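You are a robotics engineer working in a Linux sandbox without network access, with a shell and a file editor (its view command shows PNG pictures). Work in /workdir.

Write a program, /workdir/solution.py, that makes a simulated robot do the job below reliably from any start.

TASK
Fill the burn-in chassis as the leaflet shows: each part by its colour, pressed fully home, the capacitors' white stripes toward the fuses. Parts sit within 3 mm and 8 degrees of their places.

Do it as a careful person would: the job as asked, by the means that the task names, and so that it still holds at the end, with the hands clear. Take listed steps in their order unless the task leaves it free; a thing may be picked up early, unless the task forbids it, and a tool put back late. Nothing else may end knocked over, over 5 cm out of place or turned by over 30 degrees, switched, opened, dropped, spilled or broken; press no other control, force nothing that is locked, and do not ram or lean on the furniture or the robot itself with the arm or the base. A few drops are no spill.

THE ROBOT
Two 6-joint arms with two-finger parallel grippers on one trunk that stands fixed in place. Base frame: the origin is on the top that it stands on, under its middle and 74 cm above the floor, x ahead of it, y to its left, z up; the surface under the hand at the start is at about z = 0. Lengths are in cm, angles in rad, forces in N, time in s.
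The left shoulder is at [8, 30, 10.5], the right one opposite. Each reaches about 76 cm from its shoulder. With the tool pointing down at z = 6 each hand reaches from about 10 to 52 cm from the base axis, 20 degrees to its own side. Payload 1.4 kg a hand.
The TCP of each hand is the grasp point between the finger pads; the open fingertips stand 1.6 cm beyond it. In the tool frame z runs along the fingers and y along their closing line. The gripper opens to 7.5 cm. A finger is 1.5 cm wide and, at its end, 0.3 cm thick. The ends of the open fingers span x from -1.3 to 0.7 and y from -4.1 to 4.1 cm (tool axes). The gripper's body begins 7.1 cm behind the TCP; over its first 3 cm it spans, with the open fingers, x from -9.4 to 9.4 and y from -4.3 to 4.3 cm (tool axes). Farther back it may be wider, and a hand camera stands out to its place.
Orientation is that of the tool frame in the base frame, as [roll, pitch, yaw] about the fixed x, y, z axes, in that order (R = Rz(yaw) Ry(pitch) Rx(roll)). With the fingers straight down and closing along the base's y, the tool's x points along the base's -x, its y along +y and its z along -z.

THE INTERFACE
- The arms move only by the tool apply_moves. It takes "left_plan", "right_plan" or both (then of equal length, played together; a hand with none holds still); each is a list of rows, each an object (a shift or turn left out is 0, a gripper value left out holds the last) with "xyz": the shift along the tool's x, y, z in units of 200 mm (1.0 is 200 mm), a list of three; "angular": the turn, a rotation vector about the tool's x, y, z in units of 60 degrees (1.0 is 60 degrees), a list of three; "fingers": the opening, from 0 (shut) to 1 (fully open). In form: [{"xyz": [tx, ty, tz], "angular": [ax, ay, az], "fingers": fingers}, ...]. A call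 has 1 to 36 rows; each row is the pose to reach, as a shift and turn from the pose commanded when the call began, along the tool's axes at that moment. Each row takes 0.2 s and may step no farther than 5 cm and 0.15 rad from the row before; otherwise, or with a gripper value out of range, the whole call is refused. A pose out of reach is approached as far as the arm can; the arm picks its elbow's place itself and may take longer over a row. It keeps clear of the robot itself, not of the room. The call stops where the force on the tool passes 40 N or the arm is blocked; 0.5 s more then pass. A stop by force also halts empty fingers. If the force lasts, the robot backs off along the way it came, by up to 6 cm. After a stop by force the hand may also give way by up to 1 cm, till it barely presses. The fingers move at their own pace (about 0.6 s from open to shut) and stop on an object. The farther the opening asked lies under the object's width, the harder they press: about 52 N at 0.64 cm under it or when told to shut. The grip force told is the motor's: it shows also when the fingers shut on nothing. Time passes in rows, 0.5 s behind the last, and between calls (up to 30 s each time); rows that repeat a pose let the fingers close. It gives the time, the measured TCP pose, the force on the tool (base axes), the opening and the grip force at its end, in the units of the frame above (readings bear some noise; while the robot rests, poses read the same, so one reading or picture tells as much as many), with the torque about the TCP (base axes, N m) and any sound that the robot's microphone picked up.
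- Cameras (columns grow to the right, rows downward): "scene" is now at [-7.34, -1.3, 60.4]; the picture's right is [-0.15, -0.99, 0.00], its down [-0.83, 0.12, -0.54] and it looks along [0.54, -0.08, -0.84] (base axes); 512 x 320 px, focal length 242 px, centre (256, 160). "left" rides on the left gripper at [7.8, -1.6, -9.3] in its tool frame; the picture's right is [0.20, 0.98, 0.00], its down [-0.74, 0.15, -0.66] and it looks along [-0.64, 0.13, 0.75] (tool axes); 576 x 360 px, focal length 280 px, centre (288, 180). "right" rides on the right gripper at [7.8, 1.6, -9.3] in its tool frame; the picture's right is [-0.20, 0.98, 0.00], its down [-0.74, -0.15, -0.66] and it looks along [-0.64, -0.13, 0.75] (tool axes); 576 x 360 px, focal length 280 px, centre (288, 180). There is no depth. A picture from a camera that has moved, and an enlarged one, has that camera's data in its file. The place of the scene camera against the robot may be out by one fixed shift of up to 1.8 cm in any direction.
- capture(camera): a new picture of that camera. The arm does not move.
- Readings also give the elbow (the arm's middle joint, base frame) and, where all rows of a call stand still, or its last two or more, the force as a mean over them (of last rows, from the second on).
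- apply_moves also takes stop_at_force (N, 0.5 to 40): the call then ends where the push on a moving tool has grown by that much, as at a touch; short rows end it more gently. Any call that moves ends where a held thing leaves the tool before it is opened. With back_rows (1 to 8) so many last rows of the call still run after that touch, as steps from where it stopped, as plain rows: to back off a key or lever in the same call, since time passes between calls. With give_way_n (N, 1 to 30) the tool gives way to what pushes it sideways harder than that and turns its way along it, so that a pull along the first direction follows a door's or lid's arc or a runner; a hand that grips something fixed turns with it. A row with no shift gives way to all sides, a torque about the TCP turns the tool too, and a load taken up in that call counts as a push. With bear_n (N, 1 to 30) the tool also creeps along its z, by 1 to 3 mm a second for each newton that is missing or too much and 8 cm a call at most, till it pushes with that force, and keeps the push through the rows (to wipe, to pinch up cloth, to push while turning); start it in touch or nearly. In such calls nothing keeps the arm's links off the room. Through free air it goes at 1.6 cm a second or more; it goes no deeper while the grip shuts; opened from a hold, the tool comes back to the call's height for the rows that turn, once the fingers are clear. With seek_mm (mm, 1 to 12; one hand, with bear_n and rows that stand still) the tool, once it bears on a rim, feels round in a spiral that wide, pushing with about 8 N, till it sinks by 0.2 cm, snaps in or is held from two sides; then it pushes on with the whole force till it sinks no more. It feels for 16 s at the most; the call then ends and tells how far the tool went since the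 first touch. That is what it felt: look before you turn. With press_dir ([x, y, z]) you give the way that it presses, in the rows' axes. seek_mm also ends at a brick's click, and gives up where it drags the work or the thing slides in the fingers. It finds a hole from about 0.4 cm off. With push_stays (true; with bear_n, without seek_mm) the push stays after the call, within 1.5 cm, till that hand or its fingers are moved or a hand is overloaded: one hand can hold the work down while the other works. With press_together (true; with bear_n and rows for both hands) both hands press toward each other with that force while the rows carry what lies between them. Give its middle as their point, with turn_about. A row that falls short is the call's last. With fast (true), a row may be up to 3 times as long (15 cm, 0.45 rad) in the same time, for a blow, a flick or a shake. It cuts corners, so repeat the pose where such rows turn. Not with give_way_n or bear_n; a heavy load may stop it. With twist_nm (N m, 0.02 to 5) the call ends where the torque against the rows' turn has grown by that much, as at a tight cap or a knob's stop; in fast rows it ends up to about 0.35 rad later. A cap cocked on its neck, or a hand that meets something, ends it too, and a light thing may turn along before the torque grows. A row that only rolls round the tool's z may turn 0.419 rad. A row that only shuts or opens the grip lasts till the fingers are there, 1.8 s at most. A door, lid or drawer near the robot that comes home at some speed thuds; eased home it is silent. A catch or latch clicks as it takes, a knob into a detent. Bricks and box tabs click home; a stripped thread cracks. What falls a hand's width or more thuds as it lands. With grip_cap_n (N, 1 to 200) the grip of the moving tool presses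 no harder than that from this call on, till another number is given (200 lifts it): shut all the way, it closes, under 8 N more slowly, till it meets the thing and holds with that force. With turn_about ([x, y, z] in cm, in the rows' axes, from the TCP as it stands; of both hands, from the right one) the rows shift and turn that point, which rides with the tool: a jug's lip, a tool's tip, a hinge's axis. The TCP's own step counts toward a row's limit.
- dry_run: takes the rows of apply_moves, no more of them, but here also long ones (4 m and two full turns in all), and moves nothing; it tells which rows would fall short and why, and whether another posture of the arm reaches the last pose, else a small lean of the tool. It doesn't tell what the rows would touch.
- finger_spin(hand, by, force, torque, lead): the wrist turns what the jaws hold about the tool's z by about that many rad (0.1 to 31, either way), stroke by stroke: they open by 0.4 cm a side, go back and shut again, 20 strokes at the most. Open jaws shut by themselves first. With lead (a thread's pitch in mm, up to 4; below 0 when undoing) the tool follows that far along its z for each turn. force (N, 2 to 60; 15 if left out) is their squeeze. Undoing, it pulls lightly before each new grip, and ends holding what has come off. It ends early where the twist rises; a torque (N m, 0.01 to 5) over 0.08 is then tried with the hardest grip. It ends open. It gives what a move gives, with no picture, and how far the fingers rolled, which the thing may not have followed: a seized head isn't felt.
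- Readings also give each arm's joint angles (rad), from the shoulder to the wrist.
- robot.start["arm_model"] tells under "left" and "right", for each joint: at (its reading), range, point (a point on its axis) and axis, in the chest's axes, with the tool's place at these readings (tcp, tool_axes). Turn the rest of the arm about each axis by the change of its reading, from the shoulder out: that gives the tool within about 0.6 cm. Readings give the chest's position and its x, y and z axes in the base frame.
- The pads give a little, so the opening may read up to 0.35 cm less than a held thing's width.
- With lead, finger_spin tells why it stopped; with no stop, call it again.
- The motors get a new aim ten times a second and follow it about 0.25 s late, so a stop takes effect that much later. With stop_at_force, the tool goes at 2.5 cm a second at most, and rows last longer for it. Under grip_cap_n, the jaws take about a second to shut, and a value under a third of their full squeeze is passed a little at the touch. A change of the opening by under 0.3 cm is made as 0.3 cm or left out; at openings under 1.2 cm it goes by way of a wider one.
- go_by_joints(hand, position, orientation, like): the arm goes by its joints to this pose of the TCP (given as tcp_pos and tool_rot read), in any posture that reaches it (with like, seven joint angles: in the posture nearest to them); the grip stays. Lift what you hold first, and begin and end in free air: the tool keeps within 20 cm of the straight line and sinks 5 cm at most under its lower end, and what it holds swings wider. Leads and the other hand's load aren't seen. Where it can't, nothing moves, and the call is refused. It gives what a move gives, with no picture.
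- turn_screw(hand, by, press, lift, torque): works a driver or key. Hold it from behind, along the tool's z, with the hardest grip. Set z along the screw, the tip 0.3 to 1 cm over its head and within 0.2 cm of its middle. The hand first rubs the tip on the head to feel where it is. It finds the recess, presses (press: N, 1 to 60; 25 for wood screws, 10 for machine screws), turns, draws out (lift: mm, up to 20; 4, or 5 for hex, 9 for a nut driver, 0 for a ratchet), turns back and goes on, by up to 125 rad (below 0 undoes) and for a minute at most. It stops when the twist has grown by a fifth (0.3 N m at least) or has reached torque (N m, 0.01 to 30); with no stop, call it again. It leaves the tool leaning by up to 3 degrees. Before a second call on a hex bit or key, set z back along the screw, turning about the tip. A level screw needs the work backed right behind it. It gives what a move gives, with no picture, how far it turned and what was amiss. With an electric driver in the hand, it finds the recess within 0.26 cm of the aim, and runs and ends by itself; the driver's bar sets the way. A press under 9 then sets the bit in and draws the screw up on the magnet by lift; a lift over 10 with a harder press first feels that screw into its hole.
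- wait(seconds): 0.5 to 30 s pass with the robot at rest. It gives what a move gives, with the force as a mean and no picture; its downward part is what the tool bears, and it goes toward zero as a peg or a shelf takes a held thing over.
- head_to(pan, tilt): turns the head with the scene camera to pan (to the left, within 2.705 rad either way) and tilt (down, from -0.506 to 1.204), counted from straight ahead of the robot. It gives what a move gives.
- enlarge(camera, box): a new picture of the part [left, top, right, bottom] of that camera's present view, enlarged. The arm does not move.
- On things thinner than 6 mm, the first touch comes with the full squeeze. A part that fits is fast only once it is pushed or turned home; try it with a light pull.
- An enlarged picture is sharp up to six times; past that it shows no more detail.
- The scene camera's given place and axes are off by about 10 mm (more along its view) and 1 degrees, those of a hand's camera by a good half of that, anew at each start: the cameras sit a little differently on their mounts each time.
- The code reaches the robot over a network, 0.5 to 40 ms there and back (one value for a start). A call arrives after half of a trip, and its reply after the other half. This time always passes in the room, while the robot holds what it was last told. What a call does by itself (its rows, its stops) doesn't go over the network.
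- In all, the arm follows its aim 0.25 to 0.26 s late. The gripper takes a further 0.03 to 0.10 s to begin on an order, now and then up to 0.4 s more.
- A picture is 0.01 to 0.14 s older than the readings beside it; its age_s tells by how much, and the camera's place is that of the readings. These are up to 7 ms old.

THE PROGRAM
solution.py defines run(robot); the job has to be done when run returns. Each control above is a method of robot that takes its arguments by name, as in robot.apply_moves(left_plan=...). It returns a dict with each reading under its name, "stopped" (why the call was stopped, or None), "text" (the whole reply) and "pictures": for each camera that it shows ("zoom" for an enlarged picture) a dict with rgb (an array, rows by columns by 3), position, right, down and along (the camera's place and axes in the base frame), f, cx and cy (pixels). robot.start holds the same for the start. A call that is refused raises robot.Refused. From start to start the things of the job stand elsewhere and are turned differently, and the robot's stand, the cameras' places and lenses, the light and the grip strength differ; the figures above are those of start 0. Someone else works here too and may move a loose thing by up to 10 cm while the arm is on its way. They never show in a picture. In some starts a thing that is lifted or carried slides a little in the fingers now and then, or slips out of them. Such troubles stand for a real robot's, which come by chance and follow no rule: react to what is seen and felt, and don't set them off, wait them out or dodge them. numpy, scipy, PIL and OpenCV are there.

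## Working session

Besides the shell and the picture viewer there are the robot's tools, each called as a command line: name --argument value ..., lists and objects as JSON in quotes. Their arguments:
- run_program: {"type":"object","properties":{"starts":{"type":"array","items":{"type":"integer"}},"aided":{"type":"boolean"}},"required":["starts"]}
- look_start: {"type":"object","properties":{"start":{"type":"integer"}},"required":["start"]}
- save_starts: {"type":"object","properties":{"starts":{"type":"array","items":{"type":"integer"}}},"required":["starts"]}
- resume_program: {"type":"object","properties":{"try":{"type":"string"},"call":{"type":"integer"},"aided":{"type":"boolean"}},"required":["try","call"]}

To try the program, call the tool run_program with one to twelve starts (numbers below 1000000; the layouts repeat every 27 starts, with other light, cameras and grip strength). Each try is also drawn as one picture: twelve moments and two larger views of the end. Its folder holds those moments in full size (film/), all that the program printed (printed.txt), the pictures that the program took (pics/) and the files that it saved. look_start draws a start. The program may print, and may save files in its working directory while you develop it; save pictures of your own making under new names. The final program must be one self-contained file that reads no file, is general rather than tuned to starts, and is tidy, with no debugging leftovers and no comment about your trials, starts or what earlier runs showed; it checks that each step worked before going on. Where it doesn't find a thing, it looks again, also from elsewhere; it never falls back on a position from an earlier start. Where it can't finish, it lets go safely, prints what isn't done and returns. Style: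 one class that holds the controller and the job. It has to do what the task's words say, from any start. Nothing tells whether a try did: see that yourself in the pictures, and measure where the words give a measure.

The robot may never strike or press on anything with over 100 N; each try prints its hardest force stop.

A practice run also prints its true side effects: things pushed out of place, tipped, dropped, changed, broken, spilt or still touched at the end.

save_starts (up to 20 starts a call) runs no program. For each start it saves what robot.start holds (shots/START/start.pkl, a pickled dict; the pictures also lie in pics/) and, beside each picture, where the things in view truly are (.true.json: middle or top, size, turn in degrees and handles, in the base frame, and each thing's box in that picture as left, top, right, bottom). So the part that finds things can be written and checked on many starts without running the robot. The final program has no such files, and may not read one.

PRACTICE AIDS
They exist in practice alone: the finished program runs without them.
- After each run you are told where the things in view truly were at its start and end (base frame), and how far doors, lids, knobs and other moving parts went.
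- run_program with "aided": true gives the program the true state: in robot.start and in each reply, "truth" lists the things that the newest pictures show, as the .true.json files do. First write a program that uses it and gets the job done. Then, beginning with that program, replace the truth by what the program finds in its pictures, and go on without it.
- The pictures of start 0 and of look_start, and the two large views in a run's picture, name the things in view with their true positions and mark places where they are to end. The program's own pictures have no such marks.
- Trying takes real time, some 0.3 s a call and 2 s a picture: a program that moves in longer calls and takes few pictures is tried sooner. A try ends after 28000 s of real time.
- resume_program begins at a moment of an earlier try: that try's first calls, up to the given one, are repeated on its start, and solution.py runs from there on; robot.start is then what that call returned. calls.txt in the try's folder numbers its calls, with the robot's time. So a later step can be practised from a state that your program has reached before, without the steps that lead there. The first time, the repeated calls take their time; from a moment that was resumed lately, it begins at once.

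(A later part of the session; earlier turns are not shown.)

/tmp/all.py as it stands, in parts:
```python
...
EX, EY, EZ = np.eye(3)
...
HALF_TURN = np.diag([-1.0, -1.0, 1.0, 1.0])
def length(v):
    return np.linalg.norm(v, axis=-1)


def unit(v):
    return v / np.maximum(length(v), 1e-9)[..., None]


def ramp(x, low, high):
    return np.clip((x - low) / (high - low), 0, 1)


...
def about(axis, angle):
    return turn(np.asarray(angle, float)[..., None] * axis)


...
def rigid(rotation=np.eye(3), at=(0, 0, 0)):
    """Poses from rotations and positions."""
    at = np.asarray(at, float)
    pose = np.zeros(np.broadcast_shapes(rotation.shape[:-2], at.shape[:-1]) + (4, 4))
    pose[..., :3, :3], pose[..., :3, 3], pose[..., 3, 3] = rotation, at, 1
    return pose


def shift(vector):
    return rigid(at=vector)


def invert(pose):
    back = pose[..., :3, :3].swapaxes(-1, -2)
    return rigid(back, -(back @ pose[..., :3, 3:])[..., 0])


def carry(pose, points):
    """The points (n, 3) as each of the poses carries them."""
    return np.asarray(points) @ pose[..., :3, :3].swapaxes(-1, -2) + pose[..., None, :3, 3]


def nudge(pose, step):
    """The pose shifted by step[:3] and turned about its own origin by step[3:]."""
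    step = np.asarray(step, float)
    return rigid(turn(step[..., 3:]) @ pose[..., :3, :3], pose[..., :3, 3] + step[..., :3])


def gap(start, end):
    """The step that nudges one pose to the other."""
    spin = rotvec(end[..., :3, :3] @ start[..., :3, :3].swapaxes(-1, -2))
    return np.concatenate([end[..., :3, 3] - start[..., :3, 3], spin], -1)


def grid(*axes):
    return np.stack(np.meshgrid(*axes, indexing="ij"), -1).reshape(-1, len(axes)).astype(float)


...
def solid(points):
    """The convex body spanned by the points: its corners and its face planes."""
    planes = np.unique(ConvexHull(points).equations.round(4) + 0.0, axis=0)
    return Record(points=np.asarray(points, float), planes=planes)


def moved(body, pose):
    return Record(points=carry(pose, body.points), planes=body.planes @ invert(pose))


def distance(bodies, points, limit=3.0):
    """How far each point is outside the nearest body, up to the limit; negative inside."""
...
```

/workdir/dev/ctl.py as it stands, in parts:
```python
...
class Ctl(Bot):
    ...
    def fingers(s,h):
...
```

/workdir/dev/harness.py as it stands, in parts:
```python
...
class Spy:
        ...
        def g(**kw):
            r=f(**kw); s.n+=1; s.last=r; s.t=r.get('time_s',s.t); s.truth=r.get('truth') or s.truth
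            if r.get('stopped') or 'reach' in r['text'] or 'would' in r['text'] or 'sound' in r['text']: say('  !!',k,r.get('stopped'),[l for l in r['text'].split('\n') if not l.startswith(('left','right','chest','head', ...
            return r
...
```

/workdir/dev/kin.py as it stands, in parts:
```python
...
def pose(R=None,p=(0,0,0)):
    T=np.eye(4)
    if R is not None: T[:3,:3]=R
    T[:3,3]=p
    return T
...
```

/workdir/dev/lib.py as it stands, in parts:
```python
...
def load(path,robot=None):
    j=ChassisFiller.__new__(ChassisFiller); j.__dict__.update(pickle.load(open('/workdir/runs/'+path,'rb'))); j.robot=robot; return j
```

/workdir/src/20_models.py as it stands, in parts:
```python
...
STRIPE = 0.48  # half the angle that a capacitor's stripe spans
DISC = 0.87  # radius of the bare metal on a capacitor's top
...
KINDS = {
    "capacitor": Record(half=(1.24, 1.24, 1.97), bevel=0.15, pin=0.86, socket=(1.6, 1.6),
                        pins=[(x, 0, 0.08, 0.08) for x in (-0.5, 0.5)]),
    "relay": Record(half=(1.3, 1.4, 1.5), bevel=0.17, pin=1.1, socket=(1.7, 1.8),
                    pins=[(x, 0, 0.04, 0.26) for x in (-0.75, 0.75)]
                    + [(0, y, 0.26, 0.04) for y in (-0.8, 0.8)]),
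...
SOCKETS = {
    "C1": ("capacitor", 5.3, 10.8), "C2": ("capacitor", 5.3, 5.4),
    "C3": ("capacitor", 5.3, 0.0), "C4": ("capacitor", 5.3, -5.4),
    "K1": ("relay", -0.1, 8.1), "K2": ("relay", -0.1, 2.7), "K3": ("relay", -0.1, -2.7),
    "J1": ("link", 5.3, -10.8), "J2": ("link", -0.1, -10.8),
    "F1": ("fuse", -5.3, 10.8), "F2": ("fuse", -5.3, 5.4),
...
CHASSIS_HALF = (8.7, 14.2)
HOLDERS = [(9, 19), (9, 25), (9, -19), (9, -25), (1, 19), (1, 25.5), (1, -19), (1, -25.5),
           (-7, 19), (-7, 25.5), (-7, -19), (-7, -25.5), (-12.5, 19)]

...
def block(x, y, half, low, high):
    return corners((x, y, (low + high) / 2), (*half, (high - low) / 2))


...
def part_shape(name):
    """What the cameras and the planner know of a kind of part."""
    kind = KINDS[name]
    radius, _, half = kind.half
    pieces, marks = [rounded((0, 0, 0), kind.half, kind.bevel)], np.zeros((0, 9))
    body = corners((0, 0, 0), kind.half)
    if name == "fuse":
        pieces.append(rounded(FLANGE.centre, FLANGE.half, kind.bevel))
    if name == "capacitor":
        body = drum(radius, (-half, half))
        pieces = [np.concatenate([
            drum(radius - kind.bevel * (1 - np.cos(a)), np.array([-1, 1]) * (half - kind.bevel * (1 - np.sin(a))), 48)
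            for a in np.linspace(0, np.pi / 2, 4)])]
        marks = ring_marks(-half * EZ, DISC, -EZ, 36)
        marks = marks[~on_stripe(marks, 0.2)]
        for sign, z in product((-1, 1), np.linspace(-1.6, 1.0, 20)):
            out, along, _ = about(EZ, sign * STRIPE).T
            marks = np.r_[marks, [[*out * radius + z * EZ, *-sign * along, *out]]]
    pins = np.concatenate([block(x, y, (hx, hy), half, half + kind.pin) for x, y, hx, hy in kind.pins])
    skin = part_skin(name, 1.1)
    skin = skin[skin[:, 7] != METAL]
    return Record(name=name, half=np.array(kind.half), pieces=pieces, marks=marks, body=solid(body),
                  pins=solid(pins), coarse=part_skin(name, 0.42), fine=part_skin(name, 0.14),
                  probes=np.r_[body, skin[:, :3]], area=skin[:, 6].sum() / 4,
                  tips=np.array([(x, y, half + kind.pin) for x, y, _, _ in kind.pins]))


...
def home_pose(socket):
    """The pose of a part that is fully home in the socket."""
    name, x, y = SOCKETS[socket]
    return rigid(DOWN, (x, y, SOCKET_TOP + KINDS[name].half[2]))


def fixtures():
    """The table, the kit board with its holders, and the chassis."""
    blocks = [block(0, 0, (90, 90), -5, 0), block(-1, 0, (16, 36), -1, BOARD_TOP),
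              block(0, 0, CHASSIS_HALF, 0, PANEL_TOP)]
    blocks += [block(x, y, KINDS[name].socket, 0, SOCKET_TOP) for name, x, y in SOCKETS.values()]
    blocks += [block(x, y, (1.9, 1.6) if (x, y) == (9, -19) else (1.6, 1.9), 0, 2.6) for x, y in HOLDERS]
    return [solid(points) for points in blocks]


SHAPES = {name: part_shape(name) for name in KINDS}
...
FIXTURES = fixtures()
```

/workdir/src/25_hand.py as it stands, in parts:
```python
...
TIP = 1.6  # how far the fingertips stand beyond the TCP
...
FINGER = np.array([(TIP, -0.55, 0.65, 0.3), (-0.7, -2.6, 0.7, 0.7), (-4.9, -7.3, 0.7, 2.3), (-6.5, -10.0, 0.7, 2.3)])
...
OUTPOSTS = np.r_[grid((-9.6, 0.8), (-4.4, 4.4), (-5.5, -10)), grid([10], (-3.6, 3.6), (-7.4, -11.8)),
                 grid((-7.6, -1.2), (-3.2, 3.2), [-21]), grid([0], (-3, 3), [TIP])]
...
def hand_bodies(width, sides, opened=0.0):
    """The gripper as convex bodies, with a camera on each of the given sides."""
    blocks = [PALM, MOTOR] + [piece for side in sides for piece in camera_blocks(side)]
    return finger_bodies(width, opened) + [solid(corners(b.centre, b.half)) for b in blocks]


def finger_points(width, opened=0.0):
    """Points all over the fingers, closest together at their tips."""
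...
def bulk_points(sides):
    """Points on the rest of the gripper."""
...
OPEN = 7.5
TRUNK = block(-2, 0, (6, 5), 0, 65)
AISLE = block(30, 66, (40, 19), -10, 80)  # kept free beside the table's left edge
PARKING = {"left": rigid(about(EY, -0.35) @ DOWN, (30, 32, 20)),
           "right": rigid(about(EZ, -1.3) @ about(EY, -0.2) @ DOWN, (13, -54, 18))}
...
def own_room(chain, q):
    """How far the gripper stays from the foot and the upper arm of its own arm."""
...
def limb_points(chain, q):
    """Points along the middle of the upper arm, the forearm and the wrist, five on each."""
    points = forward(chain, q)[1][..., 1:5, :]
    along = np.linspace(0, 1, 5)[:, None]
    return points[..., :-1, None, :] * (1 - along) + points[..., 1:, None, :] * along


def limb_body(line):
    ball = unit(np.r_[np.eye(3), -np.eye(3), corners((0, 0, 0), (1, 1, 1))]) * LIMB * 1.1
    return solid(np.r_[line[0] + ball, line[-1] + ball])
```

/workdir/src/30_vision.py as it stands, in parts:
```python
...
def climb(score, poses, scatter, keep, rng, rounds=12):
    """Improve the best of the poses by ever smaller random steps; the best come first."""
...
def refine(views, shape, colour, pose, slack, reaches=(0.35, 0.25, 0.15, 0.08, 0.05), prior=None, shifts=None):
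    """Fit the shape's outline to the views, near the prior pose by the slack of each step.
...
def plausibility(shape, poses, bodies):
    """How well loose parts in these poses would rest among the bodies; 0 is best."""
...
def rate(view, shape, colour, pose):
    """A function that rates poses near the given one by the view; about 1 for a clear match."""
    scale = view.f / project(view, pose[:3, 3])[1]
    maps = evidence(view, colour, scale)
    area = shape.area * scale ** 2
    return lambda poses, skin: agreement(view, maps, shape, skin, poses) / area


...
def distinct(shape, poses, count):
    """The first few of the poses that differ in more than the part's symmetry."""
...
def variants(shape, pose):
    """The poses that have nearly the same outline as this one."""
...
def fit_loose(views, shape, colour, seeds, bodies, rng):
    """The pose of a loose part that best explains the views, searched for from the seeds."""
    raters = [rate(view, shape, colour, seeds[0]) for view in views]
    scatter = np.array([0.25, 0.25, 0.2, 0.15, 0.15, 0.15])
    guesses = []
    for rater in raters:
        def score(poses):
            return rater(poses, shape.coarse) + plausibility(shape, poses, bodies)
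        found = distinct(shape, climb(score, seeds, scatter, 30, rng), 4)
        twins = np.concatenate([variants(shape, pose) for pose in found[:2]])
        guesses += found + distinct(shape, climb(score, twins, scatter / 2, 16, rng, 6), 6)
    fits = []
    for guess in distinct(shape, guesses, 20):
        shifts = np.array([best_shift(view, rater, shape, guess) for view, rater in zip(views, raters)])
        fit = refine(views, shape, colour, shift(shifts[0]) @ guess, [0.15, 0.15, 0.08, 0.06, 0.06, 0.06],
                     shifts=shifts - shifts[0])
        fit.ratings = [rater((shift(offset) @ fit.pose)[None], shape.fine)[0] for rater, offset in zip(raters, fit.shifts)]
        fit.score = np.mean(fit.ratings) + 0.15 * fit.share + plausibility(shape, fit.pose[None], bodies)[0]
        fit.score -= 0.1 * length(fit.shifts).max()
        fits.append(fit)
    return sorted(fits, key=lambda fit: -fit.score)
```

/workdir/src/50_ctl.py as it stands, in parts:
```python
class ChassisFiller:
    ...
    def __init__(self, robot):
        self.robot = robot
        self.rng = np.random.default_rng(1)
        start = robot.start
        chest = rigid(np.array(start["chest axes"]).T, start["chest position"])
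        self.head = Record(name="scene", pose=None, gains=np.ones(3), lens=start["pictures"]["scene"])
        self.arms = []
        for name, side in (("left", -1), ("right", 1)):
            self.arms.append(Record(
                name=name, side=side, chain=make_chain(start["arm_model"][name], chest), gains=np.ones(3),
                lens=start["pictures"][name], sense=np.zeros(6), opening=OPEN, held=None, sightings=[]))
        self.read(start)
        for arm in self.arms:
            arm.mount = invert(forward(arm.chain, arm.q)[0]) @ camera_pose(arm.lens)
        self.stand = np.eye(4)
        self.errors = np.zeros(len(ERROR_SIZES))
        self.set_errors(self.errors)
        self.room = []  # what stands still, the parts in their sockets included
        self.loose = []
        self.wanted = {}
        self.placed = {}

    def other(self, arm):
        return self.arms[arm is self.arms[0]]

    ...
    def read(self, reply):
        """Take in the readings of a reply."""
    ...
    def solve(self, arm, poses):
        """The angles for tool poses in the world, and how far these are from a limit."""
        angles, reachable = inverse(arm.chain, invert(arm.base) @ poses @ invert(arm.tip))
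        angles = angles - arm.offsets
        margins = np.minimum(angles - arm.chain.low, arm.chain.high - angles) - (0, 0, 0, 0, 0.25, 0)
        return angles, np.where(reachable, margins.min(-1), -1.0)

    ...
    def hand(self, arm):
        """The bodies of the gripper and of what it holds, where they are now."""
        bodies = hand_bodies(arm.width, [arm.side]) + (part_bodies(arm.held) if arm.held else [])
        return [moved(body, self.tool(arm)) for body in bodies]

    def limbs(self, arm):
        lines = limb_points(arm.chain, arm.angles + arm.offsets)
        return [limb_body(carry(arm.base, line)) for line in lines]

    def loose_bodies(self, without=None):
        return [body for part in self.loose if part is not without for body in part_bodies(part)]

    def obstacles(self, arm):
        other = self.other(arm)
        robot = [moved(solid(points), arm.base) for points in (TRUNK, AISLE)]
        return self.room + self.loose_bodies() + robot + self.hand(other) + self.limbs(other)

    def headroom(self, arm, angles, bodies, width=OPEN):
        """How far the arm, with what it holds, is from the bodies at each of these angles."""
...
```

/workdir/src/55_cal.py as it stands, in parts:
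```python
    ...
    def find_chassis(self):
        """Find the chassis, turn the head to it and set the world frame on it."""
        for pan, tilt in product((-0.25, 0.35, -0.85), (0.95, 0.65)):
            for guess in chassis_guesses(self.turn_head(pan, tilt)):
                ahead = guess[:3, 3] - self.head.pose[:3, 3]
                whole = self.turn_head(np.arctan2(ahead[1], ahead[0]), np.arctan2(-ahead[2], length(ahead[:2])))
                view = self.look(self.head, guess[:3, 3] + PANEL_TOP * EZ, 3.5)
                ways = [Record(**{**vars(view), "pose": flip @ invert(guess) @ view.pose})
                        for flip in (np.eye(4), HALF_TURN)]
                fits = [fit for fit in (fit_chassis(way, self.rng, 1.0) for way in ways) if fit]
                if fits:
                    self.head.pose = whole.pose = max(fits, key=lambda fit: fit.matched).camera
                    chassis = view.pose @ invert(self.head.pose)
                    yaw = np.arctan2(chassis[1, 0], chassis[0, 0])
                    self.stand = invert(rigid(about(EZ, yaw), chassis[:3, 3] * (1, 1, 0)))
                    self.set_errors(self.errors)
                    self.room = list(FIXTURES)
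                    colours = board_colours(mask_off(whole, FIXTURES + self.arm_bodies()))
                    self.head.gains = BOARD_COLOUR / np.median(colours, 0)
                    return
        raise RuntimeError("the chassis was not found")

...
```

```bash
cd /workdir && python3 - <<'E'
p='/workdir/src/20_models.py'; s=open(p).read()
s=s.replace('''HOLDERS = [(9, 19), (9, 25), (9, -19), (9, -25), (1, 19), (1, 25.5), (1, -19), (1, -25.5),
           (-7, 19), (-7, 25.5), (-7, -19), (-7, -25.5), (-12.5, 19)]''','''HOLDERS = [(9.1, 19), (9.1, 25), (9.1, -19), (9.1, -25), (1.1, 19), (1.1, 25.5), (1.1, -19), (1.1, -25.5),
           (-6.9, 19), (-6.9, 25.5), (-6.9, -19), (-6.9, -25.5), (-12.4, 19)]''').replace("(x, y) == (9, -19)","(x, y) == HOLDERS[2]")
s=s.replace('''            marks = np.r_[marks, [[*out * radius + z * EZ, *-sign * along, *out]]]
''','''            marks = np.r_[marks, [[*out * radius + z * EZ, *-sign * along, *out]]]
        for sign, r in product((-1, 1), np.linspace(DISC + 0.1, radius - 0.1, 4)):
            out, along, _ = about(EZ, sign * STRIPE).T
            marks = np.r_[marks, [[*out * r - half * EZ, *-sign * along, *-EZ]]]
''')
open(p,'w').write(s)
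p='/workdir/src/30_vision.py'; s=open(p).read()
s=s.replace('''        fit.score = np.mean(fit.ratings) + 0.15 * fit.share + plausibility(shape, fit.pose[None], bodies)[0]
        fit.score -= 0.1 * length(fit.shifts).max()
''','''        fit.score = (fit.ratings[0] + 0.7 * np.maximum(fit.ratings[1:], 0).sum()) / (0.3 + 0.7 * len(views))
        fit.score += 0.15 * fit.share + plausibility(shape, fit.pose[None], bodies)[0] - 0.1 * length(fit.shifts).max()
''')
open(p,'w').write(s)
E
cat > src/40_plan.py <<'E'


# ---------------------------------------------------------------- grips: poses of a part in the tool frame

PAD = grid(np.arange(-2.6, 0.7, 0.15), [0], np.arange(TIP - 0.075, -0.7, -0.15))
PAD = PAD[PAD[:, 0] > np.interp(-PAD[:, 2], -FINGER[:, 0], FINGER[:, 1])]
HOVER = 0.6  # how high the pins are lined up over their holes
NEVER = 99.0  # the cost of what cannot be done


def grip_set(shape, leans, rolls, spots, depths):
    """Grips with the fingertips so deep beyond a spot on the part's axis; angles in degrees."""
    lean, roll, spot, depth = grid(leans, rolls, spots, depths).T
    return (rigid(about(EY, np.radians(lean)), (TIP - depth)[:, None] * EZ)
            @ rigid(about(EZ, np.radians(roll)), -spot[:, None] * shape.half[2] * EZ))


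def pick_grips(shape):
    rolls = range(0, 360, 15 if shape.name == "capacitor" else 90)
    grips = grip_set(shape, range(0, 360, 15), rolls, (-0.45, 0, 0.45), (0, 0.15, 0.3, 0.5, 0.8))
    return grips[grip_costs(shape, grips) < NEVER]


def passing_grips(shape):
    """The grips with which a hand may take a part from the other."""
    rolls = range(0, 360, 30 if shape.name == "capacitor" else 90)
    grips = np.r_[grip_set(shape, (-36, -18, 0, 18, 36), rolls, [-1], (1.15, 1.7)),
                  grip_set(shape, (-150, 180, 150), rolls, [1], (1.15, 1.6)),
                  grip_set(shape, (-90, 90), rolls, [0.45], [0.5])]
    return grips[grip_costs(shape, grips) < NEVER]


def grip_widths(shape, grips):
    if shape.name == "capacitor":
        return np.full(grips.shape[:-2], 2 * shape.half[0])
    half = np.add(shape.half, 0.07 * (shape.name == "fuse"))
    return 2 * half[abs(grips[..., 1, :3]).argmax(-1)]


def grip_costs(shape, grips):
    """How unsure the grips are, by the area on which the pads hold."""
    points = abs(carry(invert(grips), PAD))
    held = (points < shape.half - 0.08).all(-1)
    if shape.name == "capacitor":
        held &= length(points[..., :2]) < 0.45
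    area = held.sum(-1) * 0.15 ** 2
    return np.where(area > 0.55, 0.9 * ramp(area, 2.0, 0.55) ** 2, NEVER)


def twins(shape):
    """The turns that leave a part the same."""
    return np.array([np.eye(4)] if shape.name == "capacitor" else [np.eye(4), HALF_TURN])


def squared(shape, grips):
    """The grips as they are once both pads lie flat on the part."""
    across = grips[..., 1, :3] * (1, 1, 0) + 1e-9 * EX
    if shape.name != "capacitor":
        across = across * (abs(across) == abs(across).max(-1, keepdims=True))
    across = (grips[..., :3, :3] @ unit(across)[..., None])[..., 0]
    spin = unit(np.cross(across, EY)) * np.arccos(across[..., 1:2].clip(-1, 1))
    return nudge(grips, np.concatenate([-grips[..., :3, 3] * EY, spin], -1))


def finger_room(shape, grips, tools, bodies, slack=0.0, opened=0.0):
    """How far the fingers, wider than the part by the slack on each side, are from the bodies."""
    widths, room = grip_widths(shape, grips), np.zeros(len(grips))
    for width in np.unique(widths):
        points = carry(tools[widths == width], finger_points(width + 2 * slack, opened))
        room[widths == width] = distance(bodies, points, 1.5).min(-1)
    return room


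def hand_room(shape, grips, others):
    """How far a hand at each of the grips is from a second hand at each of the others."""
    def one_way(first, second):
        tools, widths = invert(second), grip_widths(shape, second)
        points = [carry(tool, np.r_[finger_points(width, 0.45), OUTPOSTS]) for tool, width in zip(tools, widths)]
        points, own = np.array(points), grip_widths(shape, first)
        hands = {width: hand_bodies(width, (-1, 1), 0.45) for width in np.unique(own)}
        return np.array([distance(hands[width], carry(grip, points), 1.0).min(-1) for grip, width in zip(first, own)])

    return np.minimum(one_way(grips, others), one_way(others, grips).T)


def fit_held(view, part, width, rng):
    """The grip on a part that best explains a view in the tool frame and the fingers' opening."""
    shape = part.shape
    rater = rate(view, shape, part.colour, part.pose)

    def belief(grips):
        turned = np.min([length(gap(part.pose @ twin, grips)[..., 3:]) for twin in twins(shape)], 0)
        wider = (grip_widths(shape, grips) - 0.08 - width) / 0.2
        return -0.04 * ramp(turned, 0.2, 0.8) - 0.2 * np.minimum(wider ** 2, 4)

    def score(grips):
        grips = squared(shape, grips)
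        return rater(grips, shape.coarse) + belief(grips)

    seeds = variants(shape, part.pose)
    seeds = seeds[abs(seeds[:, 1, 2]) < 0.7]
    scatter = np.array([0.3, 0, 0.3, 0.15, 0.2, 0.15])
    seeds = nudge(seeds[:, None], rng.normal(size=(600 // len(seeds), 6)) * scatter * 1.3).reshape(-1, 4, 4)
    found = squared(shape, climb(score, seeds, scatter / 1.5, 24, rng))
    others = np.concatenate([variants(shape, grip) for grip in distinct(shape, found, 2)])
    others = squared(shape, climb(score, others[abs(others[:, 1, 2]) < 0.7], scatter / 3, 12, rng, 6))
    fits = [refine_held(view, part, grip) for grip in distinct(shape, np.r_[found[:1], others], 6)]
    for fit in fits:
        fit.score = rater(fit.pose[None], shape.fine)[0] + 0.15 * fit.share + belief(fit.pose)
    return max(fits, key=lambda fit: fit.score)


def refine_held(view, part, grip):
    """Fit a held part's outline; it can slide and swing between the pads, and a round one can roll."""
    square = squared(part.shape, grip)
    frame = rigid(about(EY, np.arctan2(square[0, 2], square[2, 2])))
    slack = [0.3, 0.04, 0.3, 0.02, 0.1, 0.3 if part.shape.name == "capacitor" else 0.02]
    fit = refine([Record(**{**vars(view), "pose": invert(frame) @ view.pose})], part.shape, part.colour,
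                 invert(frame) @ grip, slack, (0.25, 0.2, 0.12, 0.08, 0.05), invert(frame) @ square)
    fit.pose = frame @ fit.pose
    return fit


def fit_offered(view, part, pose, rng):
    """The pose of a part in the other hand, which holds it at about this pose."""
    shape = part.shape
    rater = rate(view, shape, part.colour, pose)
    scatter = np.array([0.45, 0.45, 0.45, 0.08, 0.08, 0.08])

    def score(poses):
        steps = gap(pose, poses)
        return rater(poses, shape.coarse) - 0.02 * length(steps / scatter).clip(max=5)

    found = climb(score, nudge(pose, rng.normal(size=(500, 6)) * scatter), scatter / 2, 12, rng)[0]
    prior = rigid(pose[:3, :3], found[:3, 3])
    return refine([view], shape, part.colour, found, [0.2, 0.2, 0.2, 0.05, 0.05, 0.05], prior=prior)
E
cat > src/60_plan.py <<'E'

    # ------------------------------------------------------------ planning

    def seating_costs(self, arm, shape, grips, socket):
        """How hard it is to seat the part with each of the grips."""
        tools = home_pose(socket) @ invert(grips)
        lift = shift((KINDS[shape.name].pin + HOVER + 0.3) * EZ)
        margins = np.minimum(self.solve(arm, tools)[1], self.solve(arm, lift @ tools)[1])
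        lean = np.arccos(grips[:, 2, 2].clip(-1, 1))
        costs = np.full(len(grips), NEVER)
        fine = np.flatnonzero((margins > 0.02) & (lean < 0.85))
        if len(fine):
            grips, tools, bodies = grips[fine], tools[fine], self.room + self.loose_bodies()
            room = finger_room(shape, grips, tools, bodies, opened=0.35)
            bulk = distance(bodies, carry(tools, bulk_points([arm.side]))).min(-1)
            tips = carry(invert(grips), [TIP * EZ, (TIP - 1) * EZ - 0.4 * EX])
            costs[fine] = (0.6 * lean[fine] ** 2 + 0.8 * ramp(margins[fine], 0.15, 0.02) ** 2
                           + 0.8 * ramp(room, 0.6, 0.1) ** 2 + 0.5 * ramp(bulk, 2, 0.7)
                           + ramp(length(tips[..., :2].mean(1)), 0.4, 1.4) + grip_costs(shape, grips)
                           + NEVER * ((room < 0.1) | (bulk < 0.7)))
        return costs

    def meeting_merits(self, arm, grips):
        """How well the arm, with each of the grips, holds the part at each of the meeting poses."""
        merits = np.zeros((len(grips), len(self.meetings)), np.float32)
        for merit, grip in zip(merits, grips):
            tools = self.meetings @ invert(grip)
            angles, margins = self.solve(arm, tools)
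            high = carry(tools, OUTPOSTS)[..., 2].min(-1) > 7.5
            merit[:] = np.where(high, np.minimum(margins, 1.45 - angles[:, 2]).clip(max=0.4), -1)
        return merits

    def passing_costs(self, arm, shape, grips):
        """The cost of passing the part from this arm, at each of the grips, to each grip of the other."""
        table = self.passing_table(shape)
        room = hand_room(shape, grips, table.grips)
        reach = np.zeros(room.shape)
        for i, merits in enumerate(self.meeting_merits(arm, grips)):
            clear, useful = np.flatnonzero(room[i] > 0.15), merits > 0.05
            both = np.minimum(table.merits[self.other(arm).name][clear][:, useful], merits[useful])
            reach[i, clear] = both.max(1, initial=0)
        return (1 + 1.5 * ramp(room, 0.7, 0.15) ** 2 + 0.8 * ramp(reach, 0.3, 0.08) ** 2
                + 0.5 * grip_costs(shape, table.grips) + NEVER * (reach < 0.08))

    def passing_table(self, shape):
        """The grips for passing a kind of part, and what it costs to go from one to the next."""
        if shape.name not in self.tables:
            grips = passing_grips(shape)
            merits = {arm.name: self.meeting_merits(arm, grips) for arm in self.arms}
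            table = self.tables[shape.name] = Record(grips=grips, merits=merits)
            table.costs = {arm.name: self.passing_costs(arm, shape, grips) for arm in self.arms}
        return self.tables[shape.name]

    def direct_costs(self, arm, shape, grips, socket):
        return np.array([self.seating_costs(arm, shape, grips @ twin, socket) for twin in twins(shape)])

    def relay_costs(self, arm, shape, grips, socket):
        """The cost of getting the part home by way of each grip of the other hand."""
        table = self.passing_table(shape)
        left = direct = {each.name: self.direct_costs(each, shape, table.grips, socket).min(0) for each in self.arms}
        for _ in range(2):
            left = {each.name: np.minimum(direct[each.name], (table.costs[each.name] + left[self.other(each).name]).min(1))
                    for each in self.arms}
        return self.passing_costs(arm, shape, grips) + left[self.other(arm).name]

    def pick_options(self, arm, part):
        """The best ways for the arm to take hold of a loose part: grips, slacks and costs."""
        shape = part.shape
        grips = pick_grips(shape)
        tools = part.pose @ invert(grips)
        reached = [tools, tools @ shift(-4.5 * EZ), shift(2 * EZ) @ tools]
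        margins = np.min([self.solve(arm, poses)[1] for poses in reached], 0)
        floor = distance(FIXTURES[:2], carry(tools, finger_points(4.0)[[0, 1, 4, 5, 66, 67, 70, 71]])).min(-1)
        keep = (margins > 0.03) & (tools[:, 2, 2] < -0.35) & (floor > -0.05)
        grips, tools, margins = grips[keep], tools[keep], margins[keep]
        if not len(grips):
            return grips, np.zeros(0), np.zeros(0)
        walls, loose = self.obstacles(arm, part)[2:], self.loose_bodies(part)
        walls = [body for body in walls if not any(body is other for other in loose)]
        return grips, tools, margins

E
python3 - <<'E'
import sys
s=open('/workdir/src/60_plan.py').read()
a=s.index('    def pick_options')
s=s[:a]+'''    def pick_options(self, arm, part):
        """The best ways for the arm to take hold of a loose part, with the slack of the open fingers."""
        shape, ground, loose = part.shape, FIXTURES[:2], self.loose_bodies(part)
        walls = self.room[2:] + self.frame(arm)
        grips = pick_grips(shape)
        grips = grips[(part.pose @ invert(grips))[:, 2, 2] < -0.35]
        tools = part.pose @ invert(grips)
        angles, margins = self.solve(arm, np.array([tools, tools @ shift(-4.5 * EZ), shift(2 * EZ) @ tools]))
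        keep = np.flatnonzero(margins.min(0) > 0.03)
        keep = keep[finger_room(shape, grips[keep], tools[keep], ground, 0.4) > -0.03]
        if not len(keep):
            return None
        grips, tools, angles, margins = grips[keep], tools[keep], angles[:, keep], margins.min(0)[keep]
        slacks, costs = np.array([0.3, 0.5, 0.8]), []
        for slack in slacks:
            room = np.minimum(finger_room(shape, grips, tools, walls, slack), slack)
            crowd = finger_room(shape, grips, tools, loose, slack)
            costs.append(1.5 * ramp(room, 0.7, 0) ** 2 + 6 * np.maximum(-room, 0) + NEVER * (room < -0.3)
                         + 2 * ramp(crowd, 0.4, -0.6) ** 2)
        bulk = distance(ground + walls + loose, carry(tools, bulk_points([arm.side]))).min(-1)
        folded = np.minimum(own_room(arm.chain, angles[0]), own_room(arm.chain, angles[1]))
        slacks, costs = slacks[np.argmin(costs, 0)], np.min(costs, 0)
        costs += (grip_costs(shape, grips) + 0.6 * (1 + tools[:, 2, 2]) + 0.5 * ramp(margins, 0.15, 0.03) ** 2
                  + 0.6 * abs(tools[:, 2, 1]) + 0.5 * ramp(bulk, 2, 0.5) + NEVER * ((bulk < 0.5) | (folded < 0.5)))
        chosen = []
        for i in np.argsort(costs)[:np.sum(costs < NEVER)]:
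            if len(chosen) < 36 and all(abs(gap(tools[i], tools[chosen])) @ (1, 1, 0.2, 3, 3, 3) > 0.6):
                chosen.append(i)
        return Record(grips=grips[chosen], slacks=slacks[chosen], costs=costs[chosen]) if chosen else None

    def plan_pick(self, arms, parts, socket, near=None):
        """The cheapest way to get one of the parts into the socket, starting near a pose if given."""
        best = Record(cost=NEVER)
        for arm, part in product(arms, parts):
            options = self.pick_options(arm, part)
            if options is None:
                continue
            tools = part.pose @ invert(options.grips)
            costs = options.costs + 0.7 * part.misses + 0.1 * part.misses * self.rng.normal(size=len(tools))
            if near is not None:
                costs = costs + 0.4 * ramp(length(gap(near, tools)[:, 3:]), 0.1, 0.7)
            onward = self.direct_costs(arm, part.shape, options.grips, socket).min(0)
            if costs.min() + 1 < min(best.cost, (costs + onward).min()):
                onward = np.minimum(onward, self.relay_costs(arm, part.shape, options.grips, socket).min(1))
            i = np.argmin(costs + onward)
            if costs[i] + onward[i] < best.cost:
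                opening = grip_widths(part.shape, options.grips[i]) + 2 * options.slacks[i]
                best = Record(cost=costs[i] + onward[i], arm=arm, part=part, socket=socket, tool=tools[i],
                              grip=options.grips[i], opening=opening, onward=onward[i])
        return best if best.cost < NEVER else None

    def plan_meeting(self, giver, costs):
        """Where the hands meet for the cheapest pass: the giver's angles and the taker's grip."""
        taker, part = self.other(giver), giver.held
        table = self.passing_table(part.shape)
        own = self.meeting_merits(giver, part.pose[None])[0]
        bodies = self.room + self.loose_bodies() + self.frame(giver)
        for i in np.argsort(costs)[:min(np.sum(costs < NEVER), 12)]:
            merits = np.minimum(own, table.merits[taker.name][i])
            meetings = self.meetings[merits > 0.06]
            holding = self.solve(giver, meetings @ invert(part.pose))[0]
            merits = merits[merits > 0.06] - 0.015 * meetings[:, 2, 3] - 0.02 * length(holding - giver.angles)
            for k in np.argsort(-merits)[:20]:
                tool = meetings[k] @ invert(table.grips[i])
                taking, margins = self.solve(taker, np.array([tool, tool @ shift(-7 * EZ)]))
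                if (margins.min() > 0.03
                        and self.headroom(giver, holding[k:k + 1], bodies + self.limbs(taker, taking[0]), 4)[0] > 2
                        and self.headroom(taker, taking, bodies + self.limbs(giver, holding[k]), 4).min() > 2):
                    return holding[k], table.grips[i]
        raise RuntimeError("the hands cannot meet")
'''
open('/workdir/src/60_plan.py','w').write(s)
p='/workdir/src/50_ctl.py'; s=open(p).read()
s=s.replace('''    def limbs(self, arm):
        lines = limb_points(arm.chain, arm.angles + arm.offsets)
        return [limb_body(carry(arm.base, line)) for line in lines]
''','''    def limbs(self, arm, angles=None):
        lines = limb_points(arm.chain, (arm.angles if angles is None else angles) + arm.offsets)
        return [limb_body(carry(arm.base, line)) for line in lines]

    def frame(self, arm):
        """What stands still around the robot itself."""
        return [moved(body, arm.base) for body in (TRUNK, AISLE)]
''').replace('''        robot = [moved(solid(points), arm.base) for points in (TRUNK, AISLE)]
        return self.room + self.loose_bodies() + robot + self.hand(other) + self.limbs(other)''','''        return self.room + self.loose_bodies() + self.frame(arm) + self.hand(other) + self.limbs(other)''')
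s=s.replace('''        self.placed = {}
''','''        self.placed = {}
        self.tables = {}
        self.meetings = None
''')
open(p,'w').write(s)
p='/workdir/src/25_hand.py'; s=open(p).read()
s=s.replace("TRUNK = block(-2, 0, (6, 5), 0, 65)","TRUNK = solid(block(-2, 0, (6, 5), 0, 65))").replace("AISLE = block(30, 66, (40, 19), -10, 80)","AISLE = solid(block(30, 66, (40, 19), -10, 80))")
s=s.replace("PARKING = ","MEETING_ZONE = ((16, -8, 9), (30, 8, 18))  # where a part is passed from hand to hand\nPARKING = ")
open(p,'w').write(s)
p='/workdir/src/55_cal.py'; s=open(p).read()
s=s.replace('''                    self.room = list(FIXTURES)
''','''                    self.room = list(FIXTURES)
                    self.meetings = self.stand @ rigid(Rotation.random(3000, random_state=self.rng).as_matrix(),
                                                       self.rng.uniform(*MEETING_ZONE, (3000, 3)))
''')
open(p,'w').write(s)
E
cat > dev/t7.py <<'E'
exec(open('/workdir/dev/lib.py').read())
def gd(g): return 'lean %4.0f close %s at %s'%(np.degrees(np.arctan2(g[0,2],g[2,2])),g[1,:2].round(1),g[[0,2],3].round(1))
for run in sys.argv[1:]:
    j=load(run+'/pre.pkl'); j.loose=pickle.load(open(f'/tmp/loose_{run}.pkl','rb')); j.tables={}
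    j.meetings=j.stand@rigid(Rotation.random(3000,random_state=j.rng).as_matrix(),j.rng.uniform(*MEETING_ZONE,(3000,3)))
    for name in KINDS:
        t=time.time(); T=j.passing_table(SHAPES[name]); print(name,len(T.grips),'edges',[(c<NEVER).sum() for c in T.costs.values()],'t %.1f'%(time.time()-t))
        for s in [s for s in SOCKETS if SOCKETS[s][0]==name]:
            t=time.time(); p=j.plan_pick(j.arms,[p for p in j.loose if p.shape.name==name and p.colour==j.wanted[s]],s)
            if p is None: print(s,'NONE'); continue
            print(s,p.arm.name,p.part.pose[:3,3],'cost %.2f onward %.2f'%(p.cost,p.onward),gd(p.grip),'tilt %.0f'%np.degrees(np.arccos(-p.tool[2,2])),'open %.1f'%p.opening,'t %.1f'%(time.time()-t))
            j.loose=[q for q in j.loose if q is not p.part]; arm=p.arm; part=p.part; part.pose=p.grip
            for k in range(4):
                arm.held=part; d=j.direct_costs(arm,part.shape,part.pose[None],s).min(); c=j.relay_costs(arm,part.shape,part.pose[None],s)[0]
                if d<=c.min(): print('      seat %.2f'%d); break
                try: q,g=j.plan_meeting(arm,c)
                except RuntimeError as e: print('      ',e); break
                print('      pass %.2f'%c.min(),gd(g),'room %.2f'%hand_room(part.shape,part.pose[None],g[None])[0,0],q,(invert(j.stand)@j.tool(arm,q))[:3,3]); arm.held=None; arm=j.other(arm); part.pose=g
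            arm.held=None; part.pose=home_pose(s); j.room.append(moved(part.shape.body,part.pose))
E
python3 dev/t7.py 022_start13
```

```text
capacitor 216 edges [np.int64(8185), np.int64(8185)] t 3.5
C1 right [  4.38 -20.94   2.18] cost 2.77 onward 1.28 lean  -90 close [-0.7  0.7] at [0.9 1.5] tilt 9 open 4.1 t 1.1
      pass 1.28 lean  -18 close [-0.5 -0.9] at [-0.6  1.8] room 0.64 [ 0.23 -0.2   0.67  0.02 -0.82  1.84] [26.88 -9.37 12.08]
      seat 0.19
C2 left [13.05 33.97  2.09] cost 1.84 onward 1.62 lean  -90 close [-1.   0.3] at [0.9 0.8] tilt 8 open 4.1 t 1.0
      pass 1.62 lean   18 close [0. 1.] at [0.6 1.8] room 0.58 [-0.59 -0.27  0.65 -0.85  0.64 -1.72] [30.21 -3.07 11.93]
      seat 0.44
C3 right [12.47 -8.41  2.16] cost 3.17 onward 2.37 lean  120 close [ 0.9 -0.5] at [-0.8  1.2] tilt 30 open 4.1 t 0.7
      pass 2.37 lean  -36 close [-0.5 -0.9] at [-1.2  2. ] room 0.42 [ 0.67 -0.32  0.53 -0.64 -0.88  0.07] [23.93  1.24 15.25]
      seat 0.77
C4 left [17.9 18.4  1.3] cost 1.67 onward 1.28 lean -120 close [-0.3  1. ] at [0.8 1.2] tilt 29 open 4.1 t 0.5
      pass 1.28 lean  -18 close [-1. -0.] at [-0.6  1.8] room 0.65 [-0.66 -0.39  1.08 -1.75  0.97 -1.6 ] [23.13 -4.24 14.86]
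      seat 0.19
relay 72 edges [np.int64(743), np.int64(743)] t 1.0
K1 right [  1.04 -18.98   4.2 ] cost 0.06 onward 0.04 lean   15 close [0. 1.] at [0.2 1.5] tilt 13 open 4.4 t 0.4
      seat 0.04
K2 left [ 5.66 32.21  2.1 ] cost 1.32 onward 1.31 lean  -90 close [ 0. -1.] at [0.7 0.8] tilt 1 open 4.4 t 0.4
      pass 1.31 lean   18 close [1. 0.] at [0.5 1.9] room 0.55 [-0.37 -0.39  0.66 -0.56  0.79 -1.54] [30.32  4.32 15.28]
      seat 0.15
K3 left [12.35 12.8   2.1 ] cost 1.67 onward 1.33 lean  -75 close [ 0. -1.] at [0.7 1.4] tilt 15 open 4.4 t 0.2
      pass 1.33 lean    0 close [-1. -0.] at [0. 2.] room 0.47 [-0.57 -0.56  0.73 -0.42  0.31 -1.73] [25.69  6.02 12.09]
      seat 0.05
link 72 edges [np.int64(449), np.int64(449)] t 1.1
J1 right [ -6.98 -25.43   4.05] cost 0.01 onward 0.00 lean    0 close [-1. -0.] at [0.  1.3] tilt 1 open 2.8 t 0.1
      seat 0.00
J2 right [  2.47 -31.4    1.46] cost 3.45 onward 3.21 lean   90 close [0. 1.] at [0.6 1.1] tilt 7 open 4.7 t 0.2
      pass 3.21 lean -150 close [1. 0.] at [0.6 1.6] room 0.50 [ 0.44 -0.57  0.81 -0.23 -0.76  1.68] [21.15 -6.46 16.04]
      pass 2.00 lean    0 close [0. 1.] at [0.  1.2] room 0.50 [-0.29 -0.99  1.32 -1.04  1.08 -1.97] [21.3   8.03 17.63]
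      seat 0.03
fuse 72 edges [np.int64(314), np.int64(314)] t 1.1
F1 right [ -7.   -18.95   3.91] cost 0.08 onward 0.04 lean   15 close [-1. -0.] at [0.  1.3] tilt 13 open 2.6 t 0.3
      seat 0.04
F2 left [-6.87 19.01  3.75] cost 0.04 onward 0.01 lean    0 close [-1. -0.] at [0.  1.3] tilt 3 open 2.6 t 0.3
      seat 0.01
F3 left [-10.98  25.38   1.76] cost 4.05 onward 2.31 lean  -90 close [0. 1.] at [-0.5  1.3] tilt 3 open 3.6 t 0.2
      pass 2.31 lean   36 close [1. 0.] at [0.7 1.4] room 0.33 [-0.55 -0.4   0.54 -0.28  0.76 -1.38] [23.04  2.03 17.74]
      seat 0.55
F4 left [-15.4   16.46   1.7 ] cost 1.69 onward 1.13 lean  -90 close [ 0. -1.] at [0.5 1.1] tilt 14 open 4.6 t 0.4
      pass 1.13 lean    0 close [-1. -0.] at [0.  1.6] room 0.57 [-0.44 -0.52  0.83 -0.54  0.6  -1.6 ] [25.75  5.93 11.59]
      seat 0.04
```

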